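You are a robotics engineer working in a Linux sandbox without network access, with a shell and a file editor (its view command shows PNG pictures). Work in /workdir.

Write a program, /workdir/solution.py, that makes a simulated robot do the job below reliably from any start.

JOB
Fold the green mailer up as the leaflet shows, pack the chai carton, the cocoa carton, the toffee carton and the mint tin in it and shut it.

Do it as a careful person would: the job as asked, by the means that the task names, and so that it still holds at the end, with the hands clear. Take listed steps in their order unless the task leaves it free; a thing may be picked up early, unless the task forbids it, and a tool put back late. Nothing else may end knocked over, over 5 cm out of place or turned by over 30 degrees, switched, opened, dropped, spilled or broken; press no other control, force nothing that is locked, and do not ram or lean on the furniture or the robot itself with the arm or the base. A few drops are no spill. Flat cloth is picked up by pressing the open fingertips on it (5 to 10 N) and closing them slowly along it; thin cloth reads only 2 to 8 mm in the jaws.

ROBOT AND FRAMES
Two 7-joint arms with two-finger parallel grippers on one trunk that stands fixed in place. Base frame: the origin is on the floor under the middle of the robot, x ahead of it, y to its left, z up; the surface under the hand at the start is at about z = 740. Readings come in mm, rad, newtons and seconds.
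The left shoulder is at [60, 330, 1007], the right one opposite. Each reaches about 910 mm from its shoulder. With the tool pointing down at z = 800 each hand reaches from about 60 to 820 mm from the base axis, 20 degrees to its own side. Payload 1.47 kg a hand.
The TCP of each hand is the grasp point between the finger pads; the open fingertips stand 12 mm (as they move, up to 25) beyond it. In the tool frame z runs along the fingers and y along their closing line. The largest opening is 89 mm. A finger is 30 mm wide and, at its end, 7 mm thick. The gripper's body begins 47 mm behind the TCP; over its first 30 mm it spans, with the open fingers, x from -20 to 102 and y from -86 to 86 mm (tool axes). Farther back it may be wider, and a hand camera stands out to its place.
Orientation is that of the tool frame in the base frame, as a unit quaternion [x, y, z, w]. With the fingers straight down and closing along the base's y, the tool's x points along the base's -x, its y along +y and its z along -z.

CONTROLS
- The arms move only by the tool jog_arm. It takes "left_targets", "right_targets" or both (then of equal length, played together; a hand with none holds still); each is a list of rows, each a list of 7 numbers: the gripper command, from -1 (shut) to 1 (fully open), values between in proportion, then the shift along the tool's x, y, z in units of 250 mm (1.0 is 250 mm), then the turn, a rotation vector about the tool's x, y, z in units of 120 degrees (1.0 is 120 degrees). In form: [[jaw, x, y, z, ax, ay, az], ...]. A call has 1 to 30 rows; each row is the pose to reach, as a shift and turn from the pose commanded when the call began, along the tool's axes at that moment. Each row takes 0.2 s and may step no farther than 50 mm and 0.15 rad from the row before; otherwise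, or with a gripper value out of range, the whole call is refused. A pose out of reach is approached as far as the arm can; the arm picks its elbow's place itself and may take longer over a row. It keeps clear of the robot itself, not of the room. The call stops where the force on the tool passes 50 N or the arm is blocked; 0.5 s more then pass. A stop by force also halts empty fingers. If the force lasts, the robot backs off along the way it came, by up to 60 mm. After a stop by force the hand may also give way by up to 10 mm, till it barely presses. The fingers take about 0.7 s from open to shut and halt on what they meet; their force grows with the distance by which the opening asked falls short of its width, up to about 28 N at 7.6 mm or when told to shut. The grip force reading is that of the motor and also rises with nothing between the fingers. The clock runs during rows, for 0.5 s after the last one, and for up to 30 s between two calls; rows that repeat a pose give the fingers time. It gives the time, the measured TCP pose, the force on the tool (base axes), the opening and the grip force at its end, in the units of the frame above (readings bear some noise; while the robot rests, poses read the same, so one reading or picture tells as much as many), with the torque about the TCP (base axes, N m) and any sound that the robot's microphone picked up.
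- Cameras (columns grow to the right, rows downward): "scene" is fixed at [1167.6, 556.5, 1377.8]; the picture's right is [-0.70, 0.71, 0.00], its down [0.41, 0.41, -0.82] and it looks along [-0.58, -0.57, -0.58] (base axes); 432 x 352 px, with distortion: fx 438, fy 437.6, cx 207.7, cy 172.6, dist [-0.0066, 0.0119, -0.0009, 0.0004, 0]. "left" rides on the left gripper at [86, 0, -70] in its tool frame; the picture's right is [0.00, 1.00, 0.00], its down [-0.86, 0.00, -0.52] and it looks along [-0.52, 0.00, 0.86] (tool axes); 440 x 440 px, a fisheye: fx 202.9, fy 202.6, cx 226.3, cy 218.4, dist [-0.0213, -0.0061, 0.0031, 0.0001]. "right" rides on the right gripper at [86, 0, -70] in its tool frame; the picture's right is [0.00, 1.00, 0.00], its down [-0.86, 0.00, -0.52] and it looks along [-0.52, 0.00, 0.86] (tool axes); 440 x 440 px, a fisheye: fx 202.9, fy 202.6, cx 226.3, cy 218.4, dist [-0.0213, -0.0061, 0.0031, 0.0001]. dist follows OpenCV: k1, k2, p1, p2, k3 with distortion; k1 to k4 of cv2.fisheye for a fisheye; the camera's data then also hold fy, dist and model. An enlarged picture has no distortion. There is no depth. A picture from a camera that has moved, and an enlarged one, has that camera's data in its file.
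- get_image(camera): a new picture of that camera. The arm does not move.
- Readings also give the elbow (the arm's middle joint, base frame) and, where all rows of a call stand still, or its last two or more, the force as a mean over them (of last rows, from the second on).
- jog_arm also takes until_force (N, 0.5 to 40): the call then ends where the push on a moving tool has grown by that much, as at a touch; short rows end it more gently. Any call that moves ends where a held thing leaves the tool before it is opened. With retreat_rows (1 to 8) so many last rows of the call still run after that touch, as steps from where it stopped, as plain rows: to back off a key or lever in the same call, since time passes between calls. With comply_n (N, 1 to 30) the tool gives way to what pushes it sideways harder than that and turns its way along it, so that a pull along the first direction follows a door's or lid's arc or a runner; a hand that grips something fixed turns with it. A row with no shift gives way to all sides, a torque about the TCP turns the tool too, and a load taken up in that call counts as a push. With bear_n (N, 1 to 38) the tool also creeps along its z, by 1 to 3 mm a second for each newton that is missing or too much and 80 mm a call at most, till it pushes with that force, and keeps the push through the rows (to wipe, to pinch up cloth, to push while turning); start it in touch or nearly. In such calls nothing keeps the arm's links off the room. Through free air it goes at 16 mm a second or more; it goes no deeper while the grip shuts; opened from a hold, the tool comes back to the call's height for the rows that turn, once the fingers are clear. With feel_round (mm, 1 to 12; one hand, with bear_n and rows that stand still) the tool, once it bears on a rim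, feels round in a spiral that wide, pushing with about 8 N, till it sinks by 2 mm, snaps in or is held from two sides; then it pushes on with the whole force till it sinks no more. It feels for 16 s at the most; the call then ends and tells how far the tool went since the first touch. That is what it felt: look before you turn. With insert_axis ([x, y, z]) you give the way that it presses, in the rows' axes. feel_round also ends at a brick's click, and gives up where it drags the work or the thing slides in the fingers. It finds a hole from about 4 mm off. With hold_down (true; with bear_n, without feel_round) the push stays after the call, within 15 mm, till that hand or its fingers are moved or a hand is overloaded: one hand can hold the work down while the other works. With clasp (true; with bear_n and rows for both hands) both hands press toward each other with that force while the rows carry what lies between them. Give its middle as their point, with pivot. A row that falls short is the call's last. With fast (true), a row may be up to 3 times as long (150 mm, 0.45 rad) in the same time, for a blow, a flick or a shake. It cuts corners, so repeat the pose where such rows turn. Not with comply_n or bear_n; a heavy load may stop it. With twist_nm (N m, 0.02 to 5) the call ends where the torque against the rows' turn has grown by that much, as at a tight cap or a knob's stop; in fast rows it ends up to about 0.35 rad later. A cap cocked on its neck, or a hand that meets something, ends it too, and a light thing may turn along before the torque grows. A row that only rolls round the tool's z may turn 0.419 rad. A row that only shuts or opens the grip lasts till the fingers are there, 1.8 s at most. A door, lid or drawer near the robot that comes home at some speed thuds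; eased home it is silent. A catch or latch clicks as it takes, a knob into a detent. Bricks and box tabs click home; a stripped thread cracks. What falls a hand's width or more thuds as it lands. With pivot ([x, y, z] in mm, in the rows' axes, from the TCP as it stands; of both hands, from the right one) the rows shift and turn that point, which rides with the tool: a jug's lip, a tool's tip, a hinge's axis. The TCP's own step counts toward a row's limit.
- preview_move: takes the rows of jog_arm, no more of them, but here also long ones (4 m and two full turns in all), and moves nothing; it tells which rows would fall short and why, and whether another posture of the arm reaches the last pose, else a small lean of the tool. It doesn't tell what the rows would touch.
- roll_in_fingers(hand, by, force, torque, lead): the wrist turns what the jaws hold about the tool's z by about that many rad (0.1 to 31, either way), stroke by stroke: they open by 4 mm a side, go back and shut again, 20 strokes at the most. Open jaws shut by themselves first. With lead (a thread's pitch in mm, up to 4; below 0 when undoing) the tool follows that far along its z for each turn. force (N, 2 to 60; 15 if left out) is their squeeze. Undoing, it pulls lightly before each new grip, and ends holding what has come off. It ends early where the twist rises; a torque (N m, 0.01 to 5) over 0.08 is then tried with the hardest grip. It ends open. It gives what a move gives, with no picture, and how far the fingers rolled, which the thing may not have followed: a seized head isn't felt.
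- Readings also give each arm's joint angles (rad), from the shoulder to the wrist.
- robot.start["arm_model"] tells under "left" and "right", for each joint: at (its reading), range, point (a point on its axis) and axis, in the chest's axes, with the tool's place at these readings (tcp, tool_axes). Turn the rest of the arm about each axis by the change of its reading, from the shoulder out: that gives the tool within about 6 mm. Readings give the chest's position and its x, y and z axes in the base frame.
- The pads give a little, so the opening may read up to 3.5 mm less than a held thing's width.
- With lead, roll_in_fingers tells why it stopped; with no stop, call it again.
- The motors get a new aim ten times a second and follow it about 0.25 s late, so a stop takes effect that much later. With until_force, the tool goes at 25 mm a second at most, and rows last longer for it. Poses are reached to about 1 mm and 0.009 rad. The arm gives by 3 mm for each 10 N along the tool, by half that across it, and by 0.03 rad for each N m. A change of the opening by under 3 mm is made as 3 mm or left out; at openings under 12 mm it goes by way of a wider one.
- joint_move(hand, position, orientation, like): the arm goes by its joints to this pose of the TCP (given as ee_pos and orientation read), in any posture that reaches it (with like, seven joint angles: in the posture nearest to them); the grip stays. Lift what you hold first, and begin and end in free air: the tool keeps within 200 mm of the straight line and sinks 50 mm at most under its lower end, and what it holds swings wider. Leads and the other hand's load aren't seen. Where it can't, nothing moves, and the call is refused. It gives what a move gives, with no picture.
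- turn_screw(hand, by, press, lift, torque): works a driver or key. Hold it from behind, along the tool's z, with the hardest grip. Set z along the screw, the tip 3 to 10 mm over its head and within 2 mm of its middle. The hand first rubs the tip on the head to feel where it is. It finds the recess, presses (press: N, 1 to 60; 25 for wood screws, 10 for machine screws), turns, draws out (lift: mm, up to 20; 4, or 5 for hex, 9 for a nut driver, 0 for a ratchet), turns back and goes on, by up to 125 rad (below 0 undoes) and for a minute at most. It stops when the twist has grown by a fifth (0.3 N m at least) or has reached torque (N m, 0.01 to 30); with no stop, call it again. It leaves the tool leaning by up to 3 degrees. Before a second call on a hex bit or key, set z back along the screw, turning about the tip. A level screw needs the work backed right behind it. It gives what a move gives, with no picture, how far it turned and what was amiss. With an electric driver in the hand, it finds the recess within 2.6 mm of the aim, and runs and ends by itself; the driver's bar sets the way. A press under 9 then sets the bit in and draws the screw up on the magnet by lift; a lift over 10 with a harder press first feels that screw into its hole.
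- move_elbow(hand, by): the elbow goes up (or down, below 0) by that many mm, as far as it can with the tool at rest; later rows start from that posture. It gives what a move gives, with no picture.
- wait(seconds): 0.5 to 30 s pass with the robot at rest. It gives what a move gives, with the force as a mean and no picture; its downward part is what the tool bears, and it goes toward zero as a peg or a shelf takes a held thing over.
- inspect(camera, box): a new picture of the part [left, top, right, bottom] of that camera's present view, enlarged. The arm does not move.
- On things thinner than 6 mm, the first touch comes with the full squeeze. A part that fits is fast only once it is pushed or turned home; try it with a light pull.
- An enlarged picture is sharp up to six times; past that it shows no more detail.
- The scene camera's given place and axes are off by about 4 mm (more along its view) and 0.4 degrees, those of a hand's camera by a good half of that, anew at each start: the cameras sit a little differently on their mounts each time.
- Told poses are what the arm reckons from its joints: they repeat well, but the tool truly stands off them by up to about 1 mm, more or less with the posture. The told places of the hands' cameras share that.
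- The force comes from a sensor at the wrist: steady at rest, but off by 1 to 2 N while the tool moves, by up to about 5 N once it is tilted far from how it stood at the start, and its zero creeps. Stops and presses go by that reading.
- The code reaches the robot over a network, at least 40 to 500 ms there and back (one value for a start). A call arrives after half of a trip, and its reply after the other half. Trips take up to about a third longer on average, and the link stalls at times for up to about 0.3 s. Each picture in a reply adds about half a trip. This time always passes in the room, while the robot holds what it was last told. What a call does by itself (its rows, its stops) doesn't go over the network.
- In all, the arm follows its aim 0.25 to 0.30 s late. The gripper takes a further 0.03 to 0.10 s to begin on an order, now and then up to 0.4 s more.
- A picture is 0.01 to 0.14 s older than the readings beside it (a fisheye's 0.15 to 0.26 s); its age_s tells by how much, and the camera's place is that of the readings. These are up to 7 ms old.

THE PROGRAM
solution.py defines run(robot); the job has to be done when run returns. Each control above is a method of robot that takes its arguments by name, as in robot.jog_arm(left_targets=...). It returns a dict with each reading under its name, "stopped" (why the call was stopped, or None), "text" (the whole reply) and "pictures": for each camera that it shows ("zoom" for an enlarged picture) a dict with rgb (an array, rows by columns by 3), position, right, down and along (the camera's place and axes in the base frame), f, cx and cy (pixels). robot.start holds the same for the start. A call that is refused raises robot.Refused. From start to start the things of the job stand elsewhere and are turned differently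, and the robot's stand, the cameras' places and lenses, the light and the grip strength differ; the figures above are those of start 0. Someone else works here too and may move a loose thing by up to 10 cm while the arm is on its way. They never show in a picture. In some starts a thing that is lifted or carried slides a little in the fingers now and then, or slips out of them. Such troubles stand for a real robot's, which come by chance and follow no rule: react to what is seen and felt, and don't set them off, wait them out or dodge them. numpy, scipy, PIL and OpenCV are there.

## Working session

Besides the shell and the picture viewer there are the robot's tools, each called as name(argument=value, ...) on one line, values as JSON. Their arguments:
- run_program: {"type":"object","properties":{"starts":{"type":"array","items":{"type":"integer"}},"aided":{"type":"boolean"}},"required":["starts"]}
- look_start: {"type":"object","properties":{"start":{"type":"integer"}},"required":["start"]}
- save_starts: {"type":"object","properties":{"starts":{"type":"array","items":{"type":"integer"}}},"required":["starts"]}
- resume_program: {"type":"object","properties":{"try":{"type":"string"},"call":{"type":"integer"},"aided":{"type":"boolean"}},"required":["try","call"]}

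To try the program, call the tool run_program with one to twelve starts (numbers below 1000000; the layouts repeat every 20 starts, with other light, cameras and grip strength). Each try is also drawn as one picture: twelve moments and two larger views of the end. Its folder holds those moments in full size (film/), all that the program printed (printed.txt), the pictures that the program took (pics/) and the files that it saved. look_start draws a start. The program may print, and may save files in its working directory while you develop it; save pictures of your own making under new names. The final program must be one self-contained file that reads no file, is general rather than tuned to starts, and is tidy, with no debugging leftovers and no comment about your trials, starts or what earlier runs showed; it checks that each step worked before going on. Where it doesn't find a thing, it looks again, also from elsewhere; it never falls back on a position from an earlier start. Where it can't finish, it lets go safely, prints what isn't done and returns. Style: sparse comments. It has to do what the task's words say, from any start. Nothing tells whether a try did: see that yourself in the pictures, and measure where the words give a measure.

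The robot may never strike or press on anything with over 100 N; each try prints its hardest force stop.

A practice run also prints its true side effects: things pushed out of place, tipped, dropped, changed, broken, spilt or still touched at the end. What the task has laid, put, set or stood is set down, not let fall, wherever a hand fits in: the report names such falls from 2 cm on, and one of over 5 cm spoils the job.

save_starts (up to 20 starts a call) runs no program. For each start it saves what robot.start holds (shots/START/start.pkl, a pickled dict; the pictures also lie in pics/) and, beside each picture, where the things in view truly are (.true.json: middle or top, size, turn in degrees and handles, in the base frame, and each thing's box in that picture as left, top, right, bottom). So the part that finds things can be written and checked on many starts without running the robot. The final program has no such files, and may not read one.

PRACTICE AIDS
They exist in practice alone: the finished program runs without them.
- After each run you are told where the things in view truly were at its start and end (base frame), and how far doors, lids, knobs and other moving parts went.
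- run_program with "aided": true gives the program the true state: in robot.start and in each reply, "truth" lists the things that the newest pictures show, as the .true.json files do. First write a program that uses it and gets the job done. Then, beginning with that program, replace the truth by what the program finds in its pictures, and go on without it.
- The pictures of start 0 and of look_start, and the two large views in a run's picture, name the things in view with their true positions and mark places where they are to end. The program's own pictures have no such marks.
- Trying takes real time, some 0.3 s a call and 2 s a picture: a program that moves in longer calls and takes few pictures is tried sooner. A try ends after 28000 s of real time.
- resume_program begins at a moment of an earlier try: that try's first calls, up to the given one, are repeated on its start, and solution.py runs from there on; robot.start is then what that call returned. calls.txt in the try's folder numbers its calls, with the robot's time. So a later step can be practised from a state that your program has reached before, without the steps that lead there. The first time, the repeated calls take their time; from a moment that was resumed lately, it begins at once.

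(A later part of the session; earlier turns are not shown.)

```bash
cd /workdir && sed -n 216,540p src/d_job.py; cat dev/dbg.py
```

```text
            edge, tilt = vec(-89 * side, 0, 0), turn(Y, -side * by)
            return self.box.tip(edge + tilt @ (point - edge), tilt @ axes, opening)

        worker, holder, grip = HAND[side], HAND[-side], self.grip(-side)
        self.arms.heard = ''
        self.move(side, astride(side, 250, 210, 50))
        self.arms.go({holder: [tipped(by, *grip) for by in span(0, tipping)]}, swing=.1)
        self.arms.go({worker: [tipped(tipping, *astride(side, x, z, 90, opening))
                               for x, z, opening in ((250, 30, 10), (240, -95, 10), (172, -95, 10), (172, -50, 55))]})
        paths = {worker: [], holder: []}
        for angle in span(-27, 108, 6):
            c, s = cs(angle)
            lean = np.clip(115 - angle, 50, 90)
            by = max(0, tipping + lean - 90)
            paths[worker].append(tipped(by, *astride(side, 88.2 + 87 * c, 1.5 + 87 * s, lean)))
            paths[holder].append(tipped(by, *grip))
        self.arms.go(paths, step=15)
        over = [(42, 50, 55), (42, 30, 55), (40, 15, 50), (32, 5, 44), (22, 0, 37)]
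        self.move(side, *[astride(side, 90.5, *key, -1) for key in over], step=5, swing=.1)
        self.move(side, *[astride(side, 90.5, z, 0, opening, -1) for z, opening in ((21, 30), (23, 14))], step=2)
        self.bends.update({(name, side): 90 for name in SIDE_WALL})

    def seat_tab(self, side):
        """Squeeze the rolled wall and stroke it downward till its tab clicks."""
        for opening in (8, 7, 8.5, 5):
            self.move(side, on_side(side, opening, 1), step=2, settle=2)
            for lift in range(-3, -22, -3):
                self.move(side, on_side(side, opening, lift), step=2)
                if 'click' in self.arms.heard:
                    return
                if self.arms.force(HAND[side])[2] > 26:
                    break
            self.arms.ease(HAND[side], 14)
            self.move(side, on_side(side, 14, 1), step=3)
        raise Failed('the tab did not click into its slot')

    def level_side(self, side):
        """Let go of a locked wall and press its inner half fully home with the rib on the back of a finger."""
        self.arms.ease(HAND[side], 36)
        self.move(side, on_side(side, 36, 65), on_side(side, 0, 65, 11.5), settle=2)
        self.move(side, on_side(side, 0, 35, 11.5), step=8)
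        self.arms.press(HAND[side], 15)
        self.move(side, on_side(side, 0, 60, 11.5), on_side(side, 36, 100))

    def fold_side(self, side, tipping):
        self.move(side, (vec(200 * side, 0, 170), tool(vec(side, -.2, 1), -Y), 60))
        self.find_box()
        ears = [(BACK, 'back ear'), (FRONT, 'front ear')]
        for _ in range(3):
            for end, ear in ears:
                self.fold_ear(side, end)
                self.bends[ear, side] = 90
            self.find_box()
            ears = list(dropwhile(lambda ear: self.bend(ear[1], side) > 55, ears))
            if not ears:
                self.roll_side(side, tipping)
                self.seat_tab(side)
                return
        raise Failed('the ears do not stay in')

    def regrip_back(self):
        """Pinch the upright back wall anew if it has slid in the fingers."""
        for _ in range(3):
            self.find_box()
            point, axes, _ = self.grip(1)
            if np.linalg.norm(point - on_wall(BACK, 90)[0]) < 4 and abs(axes[0, 1]) < .035 and self.arms.opening('left') < 3.7:
                return
            self.arms.ease('left', 24)
            self.find_box()
            self.move(1, on_wall(BACK, 89, 24), on_wall(BACK, 89, 10), on_wall(BACK, 89), on_wall(BACK, 90, lift=.5), step=10, settle=3)

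    def fold_right(self):
        self.regrip_back()
        self.fold_side(-1, 40)
        self.arms.ease('right', 0)
        self.move(1, on_wall(BACK, 88, 24), on_wall(BACK, 88, 24), on_wall(BACK, 88, 24, 100), on_wall(BACK, 88, 24, 130, lift=20))

    def fold_left(self):
        self.fold_side(1, 0)
        self.level_side(1)
        self.park(1)
        y = min(135, self.edge - 115)
        self.carry(-1, Frame(485 - y / 7, y, 90))
        self.level_side(-1)
        self.move(-1, (vec(-130, -100, 170), UPRIGHT, 60))

    def find_goods(self):
        """Find the goods that are still to be packed, and the jars behind them."""
        self.goods, wanted = {}, [name for name in SIZES if name not in self.packed]
        self.park(1, -1)
        for x, height in ((740, 190), (660, 260), (760, 260)):
            self.arms.go({HAND[s]: [(vec(x, self.edge - 240 + 130 * s, TABLE + height), tool(vec(-.6, 0, 1), X), 89)] for s in HAND})
            views = self.look()
            self.goods = {name: frame for name in wanted if (frame := self.goods.get(name) or find_good(views, name, SIZES[name]))}
            if len(self.goods) == len(wanted):
                known = [(block_faces(SIZES[name]), frame) for name, frame in self.goods.items()]
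                self.jars = find_jars(views, known, self.leaflet[:, 1].max(), self.edge)
                return
        raise Failed('not to be seen: ' + ', '.join(name for name in wanted if name not in self.goods))

    def spot(self):
        """The narrow goods go side by side on the mailer's floor, the wide ones on top of them."""
        count = len(self.packed)
        return vec((26.5 if count < 2 else 30) * (-1) ** count, 0, 3 + (SIZES[self.packed[-2]][2] if count > 1 else 0))

    def planner(self, name):
        goods = [surface(block_faces(SIZES[other]), frame) for other, frame in self.goods.items() if other != name]
        points = np.vstack([self.leaflet, self.jars, surface(mailer_faces(self.bends), self.box), *goods])
        return Planner(self.arms, SIZES[name], points, self.box, self.spot())

    def holds(self, side):
        return self.arms.opening(HAND[side]) > self.arms.aim[HAND[side]][2] + 2

    def check_hold(self, side):
        if not self.holds(side):
            raise Failed('a good slipped out of the fingers')

    def pick(self, name, side, grip, slack):
        """Grip a good after a last look at it; gives the shut grip."""
        hand, size, expected = HAND[side], SIZES[name], self.goods[name]
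        self.arms.go({hand: way_in(expected, grip)[:2]})
        frame = find_good(self.look(), name, size, expected)
        if frame:
            frame = self.goods[name] = Frame(*frame.origin[:2], expected.yaw + wrap(frame.yaw - expected.yaw, 180))
        if not frame or frame.gap(expected) > 14:
            raise Failed(f'the {name} has been moved')
        self.arms.go({hand: way_in(frame, grip)[2:]}, step=15)
        width = size[np.abs(grip[1][:2, 1]).argmax()]
        shut = (*grip[:2], width - SQUEEZE)
        self.arms.go({hand: [(*frame.tip(*grip[:2], width)[:2], shut[2])]}, settle=4)
        if not self.holds(side) or self.arms.opening(hand) > width + slack:
            raise Failed(f'the {name} is not square between the fingers')
        return shut

    def set_down(self, side, place, shut, opening):
        hand = HAND[side]
        self.arms.go({hand: [place.tip(*backed(shut, 0, 12))]}, step=15)
        self.check_hold(side)
        self.arms.go({hand: [place.tip(*backed(shut, 0, -1))]}, step=2.5, until_force=4)
        self.arms.go({hand: [self.arms.shifted(hand, 0 * Z, opening)]}, settle=3)

    def fetch(self, name, planner):
        """Bring a good that is far off or hemmed in to where it is easier to grip."""
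        goals = [Frame(x, y, self.goods[name].yaw + by) for x in range(580, 790, 25) for by in range(-60, 61, 30)
                 for y in np.arange(self.leaflet[:, 1].max() + 80, self.edge - 50, 30)]
        _, way = planner.fetching(self.goods[name], goals)
        if not way:
            raise Failed(f'no hand gets at the {name}')
        side, grip, goal = way
        shut = self.pick(name, side, grip, 7)
        self.arms.go({HAND[side]: way_over(self.goods[name], goal, shut)}, step=30)
        self.set_down(side, goal, shut, grip[2])
        self.arms.go({HAND[side]: way_out(goal, grip)})
        self.goods[name] = find_good(self.look(), name, SIZES[name], goal) or goal

    def stow(self, name, side, grip):
        size, (x, _, floor) = SIZES[name], self.spot()
        shut, loose = self.pick(name, side, grip, 2.5)[2], size[1] + 7
        self.rise(side, 78)
        self.check_hold(side)
        self.move(side, in_mailer(size, x, -90, 78, shut))
        self.find_box()
        self.check_hold(side)
        self.move(side, in_mailer(size, x, 0, 76, shut))
        self.set_down(side, self.box, in_mailer(size, x, 0, floor, shut), loose)
        self.move(side, in_mailer(size, x, 0, floor + 20, loose), step=8)
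        self.move(side, in_mailer(size, x, 0, 80, loose), in_mailer(size, x, -20, 105, 80))
        view = self.look()[1 + HANDS.index(HAND[side])]
        top = self.box.world(self.spot() + grid(np.arange(-14, 15, 2), np.arange(-20, 21, 2), [size[2]]))
        if view.at(view.coloured(name), top).mean() < .25:
            raise Failed(f'the {name} is not to be seen in its place')
        self.packed.append(name)
        del self.goods[name]
        self.move(side, in_mailer(size, x, -40, 125, 80))

    def pack(self):
        self.find_box()
        self.find_goods()
        for name in SIZES:
            for tries_left in range(8, -1, -1):
                try:
                    self.park(1, -1)
                    planner = self.planner(name)
                    cost, way = planner.packing(self.goods[name])
                    if cost < PACKABLE:
                        self.stow(name, *way)
                    else:
                        self.fetch(name, planner)
                except Failed:
                    if not tries_left:
                        raise
                    self.let_go()
                    self.find_goods()
                if name in self.packed:
                    break
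            else:
                raise Failed(f'no grip was found to pack the {name}')

    def fold_tuck(self):
        """Pinch the upright lid's tuck flap at its end and crease it."""
        def at(angle, opening=0, back=0):
            flap, along = turn(X, angle), turn(Y, -22) @ X
            return vec(0, 51.6, 159.1) + flap @ (vec(56, 0, 29) + back * along), flap @ tool(along, Z), opening

        self.move(1, at(0, 60, 75), at(0, 60, 10))
        self.move(1, at(0, 50), at(0, 10), at(0), step=10, settle=3)
        self.move(1, *[at(a) for a in span(0, 124)])
        self.arms.wait(4)
        self.move(1, *[at(a) for a in span(124, 70)], at(70, 24), at(70, 24), at(70, 24, 100))

    def fold_wing(self, side):
        """Push a wing round with one open finger, then squeeze it against the lid so that it springs back to square."""
        def at(angle, radius, opening, swing, slope=.7):
            axes = tool(vec(side * cs(swing)[0], cs(swing)[1], slope), Z)
            across = axes[:, 1] * np.sign(axes[1, 1])
            corner = vec(side * (77 + radius * cs(angle)[0]), 51.6 - radius * cs(angle)[1], 112)
            return corner + across * opening / 2 - 15 * axes[:, 0], axes, opening

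        self.move(side, at(-20, 100, 50, 10, 1.1), at(-50, 42, 50, 15))
        self.move(side, *[at(a, np.interp(a, [-50, 0, 60], [42, 30, 36]), 50, np.interp(a, [40, 100], [15, 0]))
                          for a in span(-50, 115)], step=10)
        self.move(side, *[at(a, 36, 36 * cs(a)[1] + np.interp(a, [115, 135], [12, 1.5]), 0) for a in span(115, 162)], step=5)
        self.arms.wait(3)
        self.move(side, at(120, 45, 50, 0), at(90, 60, 70, 0), at(35, 120, 70, 0, 1.1), step=20)

    def lower_lid(self, start):
        """One left finger leads the lid down while the other bends the tuck flap in behind the front wall."""
        def on_lid(angle, along, bend=0, beyond=0):
            return vec(0, 51.6, 59.5) + turn(X, angle) @ (along * Z + turn(X, bend) @ vec(0, 1.5, beyond))

        def between(rear, front):
            return (rear + front) / 2, tool(np.cross(X, rear - front), X), np.linalg.norm(rear - front)

        def guide(angle, along, bend, beyond, lag=0):
            return between(on_lid(angle - lag, along), on_lid(angle, 99.6, bend, beyond))

        def press(angle, slope):
            return between(on_lid(angle, 66), on_lid(angle, 66) - 62 * turn(X, slope) @ Y)

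        keys = (20, 74, 104, 36, 5), (35, 68, 110, 36, 2), (48, 66, 116, 35), (58, 66, 116, 34), (66, 66, 112, 31), (71, 66, 109, 26)
        way = [guide(start, 93, 66, 38, 5.5), guide(start + 2, 81, 90, 36, 8), *[guide(*key) for key in keys if key[0] > start + 5],
               *[press(*key) for key in ((73, 11), (79, 7), (86, 3), (89, 2), (92.5, 2))]]
        self.move(1, backed(way[0], 50))
        zero = {hand: self.arms.force(hand) for hand in HANDS}
        for grip in way:
            self.arms.press('right', 14, zero['right'][2])
            self.move(1, grip, step=8)
            if np.linalg.norm(self.arms.force('left') - zero['left']) > 10:
                raise Failed('the lid is caught')

    def hold_corner(self, side):
        for _ in range(4):
            self.move(side, on_corner(side, 30, 70, 40))
            if self.find_box() < 10:
                self.move(side, on_corner(side, 30, 50), step=25)
                self.move(side, on_corner(side, 30), step=15)
                self.move(side, on_corner(side), settle=3)
                if 4 < self.arms.opening(HAND[side]) < 13:
                    return
                self.leave_corner(side)
        raise Failed('the side wall is not between the fingers')

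    def leave_corner(self, side):
        self.arms.ease(HAND[side], 30)
        self.move(side, on_corner(side, 30, 50), on_corner(side, 30, 50), on_corner(side, 30, 50, 70))

    def fold_flap(self, flap, side, angle):
        self.bends[flap, side] = angle
        for _ in range(3):
            if flap == 'tuck':
                self.fold_tuck()
            else:
                self.fold_wing(side)
            self.find_box()
            if self.bend(flap, side) > angle / 2:
                return
        raise Failed(f"the lid's {flap} does not stay folded")

    def fold_flaps(self):
        self.park(1, -1)
        self.hold_corner(-1)
        self.move(1, (vec(190, 50, 220), tool(vec(1, 0, .8), -Y), 60))
        self.fold_flap('tuck', 0, 72)
        self.fold_flap('wing', 1, 92)
        self.park(1)
        self.hold_corner(1)
        self.leave_corner(-1)
        self.fold_flap('wing', -1, 92)
        self.leave_corner(1)
        self.park(1, -1)

    def shut(self):
        for _ in range(3):
            self.move(-1, (vec(-175, 0, 105), tool(vec(-.4, 0, 1), -Y), 50), on_rim(60, 30))
            self.find_box()
            self.move(-1, on_rim(20, 8), on_rim(0, 4), step=20)
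            with suppress(Failed):
                self.lower_lid(min(60, self.bends.get(('lid', 0), 0)))
            self.let_go()
            self.park(1, -1)
            self.arms.wait(5)
            self.bends['lid', 0] = self.bends['tuck', 0] = 90
            for _ in range(2):
                self.find_box()
                self.bends['lid', 0] = self.bend('lid', 0)
                if self.bends['lid', 0] >= 85:
                    return
            if min(self.bend('wing', side) for side in HAND) < 50:
                break
        raise Failed('the lid does not stay shut')

    def let_go(self):
        for side, hand in HAND.items():
            if self.arms.pose(hand)[0][2] < TABLE + 200:
                with suppress(Failed):
                    if self.holds(side) and self.arms.aim[hand][2] > 25:
                        self.arms.go({hand: [self.arms.shifted(hand, -110 * Z)]}, step=4, until_force=4)
                with suppress(Failed):
                    self.arms.ease(hand, min(89, self.arms.opening(hand) + 12))
                    back = -70 * self.arms.aim[hand][1][:, 2]
                    self.arms.go({hand: [self.arms.shifted(hand, back + up * Z) for up in (0, 70)]}, step=20)


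_LOG=open('log.txt','w') if not globals().get('LOCAL') else None
_print=print
def print(*a):
    if _LOG: _LOG.write(' '.join(map(str,a))+'\n'); _LOG.flush()
    elif not globals().get('QUIET'): _print(*a)
def _truth(L): return {t['name'].replace('green mailer ',''):t for t in L.get('truth',[])}
_OLD={}
def _state(T,B=None,delta=False):
    if delta:
        val=lambda t:vec(t['now']) if 'now' in t else vec(*t.get('centre',[0]),t.get('yaw',0),t.get('tilt',0))
        T={n:t for n,t in T.items() if np.abs(val(t)-_OLD.get(n,0)).max()>1.9}; _OLD.update({n:val(t) for n,t in T.items()})
    m=T.get('green mailer'); o=''
    if m: o+='M %s %.0f t%.0f '%(','.join('%.0f'%v for v in (B.local(m['centre']) if B else m['centre'])),m['yaw'],m['tilt'])
    if 'leaflet' in T: o+='leaf %.0f,%.0f '%tuple(T['leaflet']['centre'][:2])
    for n in SIZES:
        if n in T: o+='%s %s %.0f t%.0f '%(n[:4],','.join('%.0f'%v for v in B.local(T[n]['centre'])),T[n]['yaw'],T[n]['tilt'])
    return o+' '.join('%s=%.0f'%(''.join(w[0] for w in n.split()) if ' ' in n else n,t['now']) for n,t in sorted(T.items()) if 'now' in t and (delta or abs(t['now'])>1.5))
def _caller():
    import sys; f=sys._getframe(2)
    while f.f_code.co_name in('go','move','wait','ease','press','rise','repose','look','find_box'): f=f.f_back
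    return '%s+%d'%(f.f_code.co_name,f.f_lineno-f.f_code.co_firstlineno)
def _note(s,reply):
    prev=s.last; s.last=L=reply; s.heard+=reply['text']; B=JOB.box or Frame(0,0,0); o='#%d t%.0f'%(_N[0],L['time'])
    for h in HANDS:
        p,R=s.pose(h); f=lambda v:','.join('%.0f'%x for x in v); moved=np.linalg.norm(p-prev[h+'_ee_pos'])>.6 or abs(prev[h+'_opening']-s.opening(h))>1
        F=s.force(h)@B.axes
        if moved or np.abs(s.force(h)-prev[h+'_ft_force']).max()>2: o+=' |%s'%h[0].upper()+(' %s o%.0f'%(f(B.local(p+R[:,2]*finger_length(s.opening(h)))),s.opening(h)) if moved else '')+(' F'+f(F) if np.abs(F).max()>.5 else '')+(' T'+f(100*s.torque(h)@B.axes) if np.abs(s.torque(h)).max()>.15 else '')
    if globals().get('JOINTS'): o+=' q'+' '.join(','.join('%.1f'%v for v in L[h+'_joint angles']) for h in HANDS if np.linalg.norm(s.pose(h)[0]-prev[h+'_ee_pos'])>20)
    ex=[l for l in L['text'].split('\n') if l and not l.startswith(('left_','right_','time','chest','stopped')) and 'joints allow' not in l and 'so far' not in l]
    print(o,'|',_state(_truth(L),B,1),L['stopped'] or '',ex or '','@'+_caller())
Arms.note=_note
import pickle,time as _time
_N=[0]; _T={}; _S={}
class _Proxy:
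    def __init__(s,r): s.r=r; s.start=r.start; s.Refused=r.Refused
    def __getattr__(s,n):
        def f(**k):
            _N[0]+=1; r=getattr(s.r,n)(**k); _T.update(_truth(r)); return r
        return f
_ji=Job.__init__
def _init(s,robot):
    global JOB; JOB=s; s.box=None; _ji(s,_Proxy(robot))
    if globals().get('STATE'):
        d=pickle.loads(STATE); s.mounts=d['mounts']; s.box=Frame(*d['box']); s.goods={n:Frame(*f) for n,f in d['goods'].items()}; s.arms.aim=d['aim']; _N[0]=d['n']
        for k in ('edge','leaflet','jars','bends','packed'): setattr(s,k,d[k])
Job.__init__=_init
def _dump(s,name):
    if not s.box: return
    fr=lambda f:(*f.origin[:2],f.yaw)
    _S[_N[0]]=name,pickle.dumps(dict(n=_N[0],mounts=s.mounts,box=fr(s.box),goods={n:fr(f) for n,f in s.goods.items()},aim=s.arms.aim,**{k:getattr(s,k) for k in ('edge','leaflet','jars','bends','packed')}))
    pickle.dump(_S,open('states.pkl','wb'))
def _err(f,n,p=360):
    if not f: return 'NONE'
    t=_T.get(n); return '%.0f,%.0f,%.0f s%.2f'%(*f.origin[:2],f.yaw,getattr(f,'score',0))+(' err %.1f,%.1f,%.1f'%(*(f.origin-t['centre'])[:2],wrap(f.yaw-t['yaw'],p)) if t else '')
_fm,_fg,_fb=find_mailer,find_good,find_bend
def find_mailer(v,faces,e):
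    t=_time.process_time(); f=_fm(v,faces,e)
    if f: f.score=contrast(v,green,mailer_faces(faces),f)[0]
    print('  SEE #%d box'%_N[0],_err(f,'green mailer'),'gap %.1f'%f.gap(e) if f else '','%.1fs'%(_time.process_time()-t)); return f
def find_good(v,name,*a,**k):
    f=_fg(v,name,*a,**k); print('  SEE #%d'%_N[0],name,_err(f,name,180)); return f
def find_bend(v,fr,b,p):
    a=_fb(v,fr,b,p); print('  BEND',p,a); return a
def zoom(j,P=(0,0,50),size=330):
    r=j.arms.robot
    if not hasattr(j,'_sc'): j._sc=r.start['pictures'].get('scene') or r.get_image(camera='scene')['pictures']['scene']
    c=j._sc; d=j.box.world(P)-c['position']; z=d@c['along']; u,v=c['cx']+c['f']*(d@c['right'])/z,c['cy']+c['f']*(d@c['down'])/z; w=min(170,c['f']*size/2/z)
    u=np.clip(u,w,432-w);v=np.clip(v,w,352-w); r=r.inspect(camera='scene',box=[int(u-w),int(v-w),int(u+w),int(v+w)])
def _wrap(step):
    def f(j):
        _dump(j,step.__name__); print('STEP',step.__name__,'#%d t%.0f'%(_N[0],j.arms.last['time']))
        try: step(j)
        except Failed as e: print('FAILED',e); raise
        except Exception:
            import traceback; print('FAILED',traceback.format_exc()); raise
        finally:
            if j.box: zoom(j); print('END',_err(j.box,'green mailer'),'E%.0f'%(j.edge or 0),_state(_T,j.box))
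    return f
_names=[s.__name__ for _,s in STEPS]
STEPS=[(n,_wrap(s)) for n,s in STEPS]
def only(a,b='shut'):
    global STEPS; STEPS=STEPS[_names.index(a):_names.index(b)+1]
def _trace(name):
    old=getattr(Job,name)
    def f(s,*a):
        print(name,*[x for x in a if isinstance(x,(str,int))])
        try: return old(s,*a)
        except Failed as e: print('retry',name,e); raise
    setattr(Job,name,f)
for _n in ('fetch','stow','level_side'): _trace(_n)
```

```bash
cd /workdir && for r in runs/041_*; do echo == $r; grep -E 'retry|leant|FAILED' $r/log.txt | cut -c1-120; grep END $r/log.txt | tail -1 | cut -c1-330; done; ls runs/041_start401
```

```text
== runs/041_start311
END 488,15,89 s0.48 err -0.6,0.9,-0.6 E130 M -1,-1,1 90 t0 leaf 582,-430 mint 30,-1,12 1 t0 toff -25,-4,13 0 t0 chai 28,-2,32 180 t0 coco -29,-3,33 0 t0 bw=91 fw=89 lbe=90 lfe=89 liw=89 llw=95 low=90 lwt=90 lid=90 rbe=89 rfe=89 riw=91 rlw=94 row=90 rwt=88 tf=89
== runs/041_start319
END 471,117,90 s0.49 err -1.8,-0.5,-0.1 E232 M 0,-2,1 90 t0 leaf 528,-313 mint 26,-2,12 -180 t0 toff -28,-2,13 -180 t0 chai 26,-3,32 -180 t0 coco -32,-5,33 -2 t0 bw=91 fw=89 lbe=90 lfe=89 liw=92 llw=94 low=90 lwt=88 lid=90 rbe=90 rfe=89 riw=87 rlw=94 row=90 rwt=92 tf=89
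== runs/041_start336
retry stow the chai carton is not square between the fingers
END 471,133,92 s0.47 err -1.2,-0.9,0.7 E280 M 1,-1,1 91 t0 leaf 588,-276 mint 28,-3,12 -179 t0 toff -27,-5,13 180 t0 chai 30,-4,32 1 t0 coco -27,-1,33 -178 t0 bw=91 fw=89 lbe=89 lfe=89 liw=92 llw=95 low=90 lwt=87 lid=91 rbe=90 rfe=89 riw=88 rlw=94 row=90 rwt=91 tf=89
== runs/041_start401
END 470,115,90 s0.55 err -0.9,0.7,-0.5 E231 M -1,-1,1 90 t0 leaf 554,-332 mint 28,-1,12 0 t0 toff -26,-2,13 180 t0 chai 26,-2,32 179 t0 coco -32,-3,33 179 t0 bw=91 fw=89 lbe=90 lfe=89 liw=92 llw=93 low=90 lwt=88 lid=90 rbe=89 rfe=89 riw=88 rlw=92 row=90 rwt=91 tf=89
== runs/041_start402
END 487,18,89 s0.69 err 0.2,1.0,0.1 E132 M -1,0,1 89 t0 leaf 565,-434 mint 28,-1,12 179 t0 toff -27,-1,13 -1 t0 chai 30,-1,32 -1 t0 coco -29,-3,33 179 t0 bw=91 fw=89 lbe=90 lfe=89 liw=88 llw=93 low=90 lwt=92 lid=91 rbe=89 rfe=89 riw=90 rlw=93 row=90 rwt=90 tf=89
== runs/041_start404
retry stow the mint tin has been moved
END 474,109,90 s0.50 err -0.9,-0.4,0.6 E227 M 0,-1,1 89 t0 leaf 541,-317 mint 26,-1,12 -1 t0 toff -27,-2,13 0 t0 chai 28,-3,32 -1 t0 coco -30,-2,33 -1 t0 bw=91 fw=89 lbe=90 lfe=89 liw=92 llw=94 low=90 lwt=88 lid=91 rbe=90 rfe=89 riw=89 rlw=95 row=90 rwt=91 tf=88
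== runs/041_start406
END 472,111,90 s0.50 err -0.2,-1.4,0.6 E230 M 1,-0,1 89 t0 leaf 546,-329 mint 27,-1,12 -180 t0 toff -27,-1,13 180 t0 chai 29,-3,32 -1 t0 coco -29,-2,33 -1 t0 bw=91 fw=89 lbe=90 lfe=89 liw=91 llw=94 low=90 lwt=88 lid=90 rbe=90 rfe=89 riw=91 rlw=94 row=90 rwt=89 tf=90
== runs/041_start415
retry stow the toffee carton has been moved
END 484,14,90 s0.62 err -0.7,-0.3,-0.0 E131 M 0,-1,1 90 t0 leaf 513,-429 mint 26,-1,12 0 t0 toff -27,-3,13 180 t0 chai 28,-2,32 0 t0 coco -29,-1,33 -180 t0 bw=91 fw=89 lbe=90 lfe=89 liw=90 llw=93 low=90 lwt=89 lid=91 rbe=90 rfe=89 riw=90 rlw=93 row=90 rwt=89 tf=89
calls.txt
film
film.png
log.txt
pics
printed.txt
solution.py
states.pkl
```

```bash
cd /workdir && cat src/*.py > solution.py && python3 -m py_compile solution.py && grep -n "print\|truth\|open(" solution.py; python3 -m pyflakes solution.py 2>&1 | head
```

```text
1285:            print(f"Not done: {', '.join(name for name, _ in STEPS[i:])} ({why}).")
1289:    print('The mailer is folded, packed and shut.')
python3.13: No module named pyflakes
```

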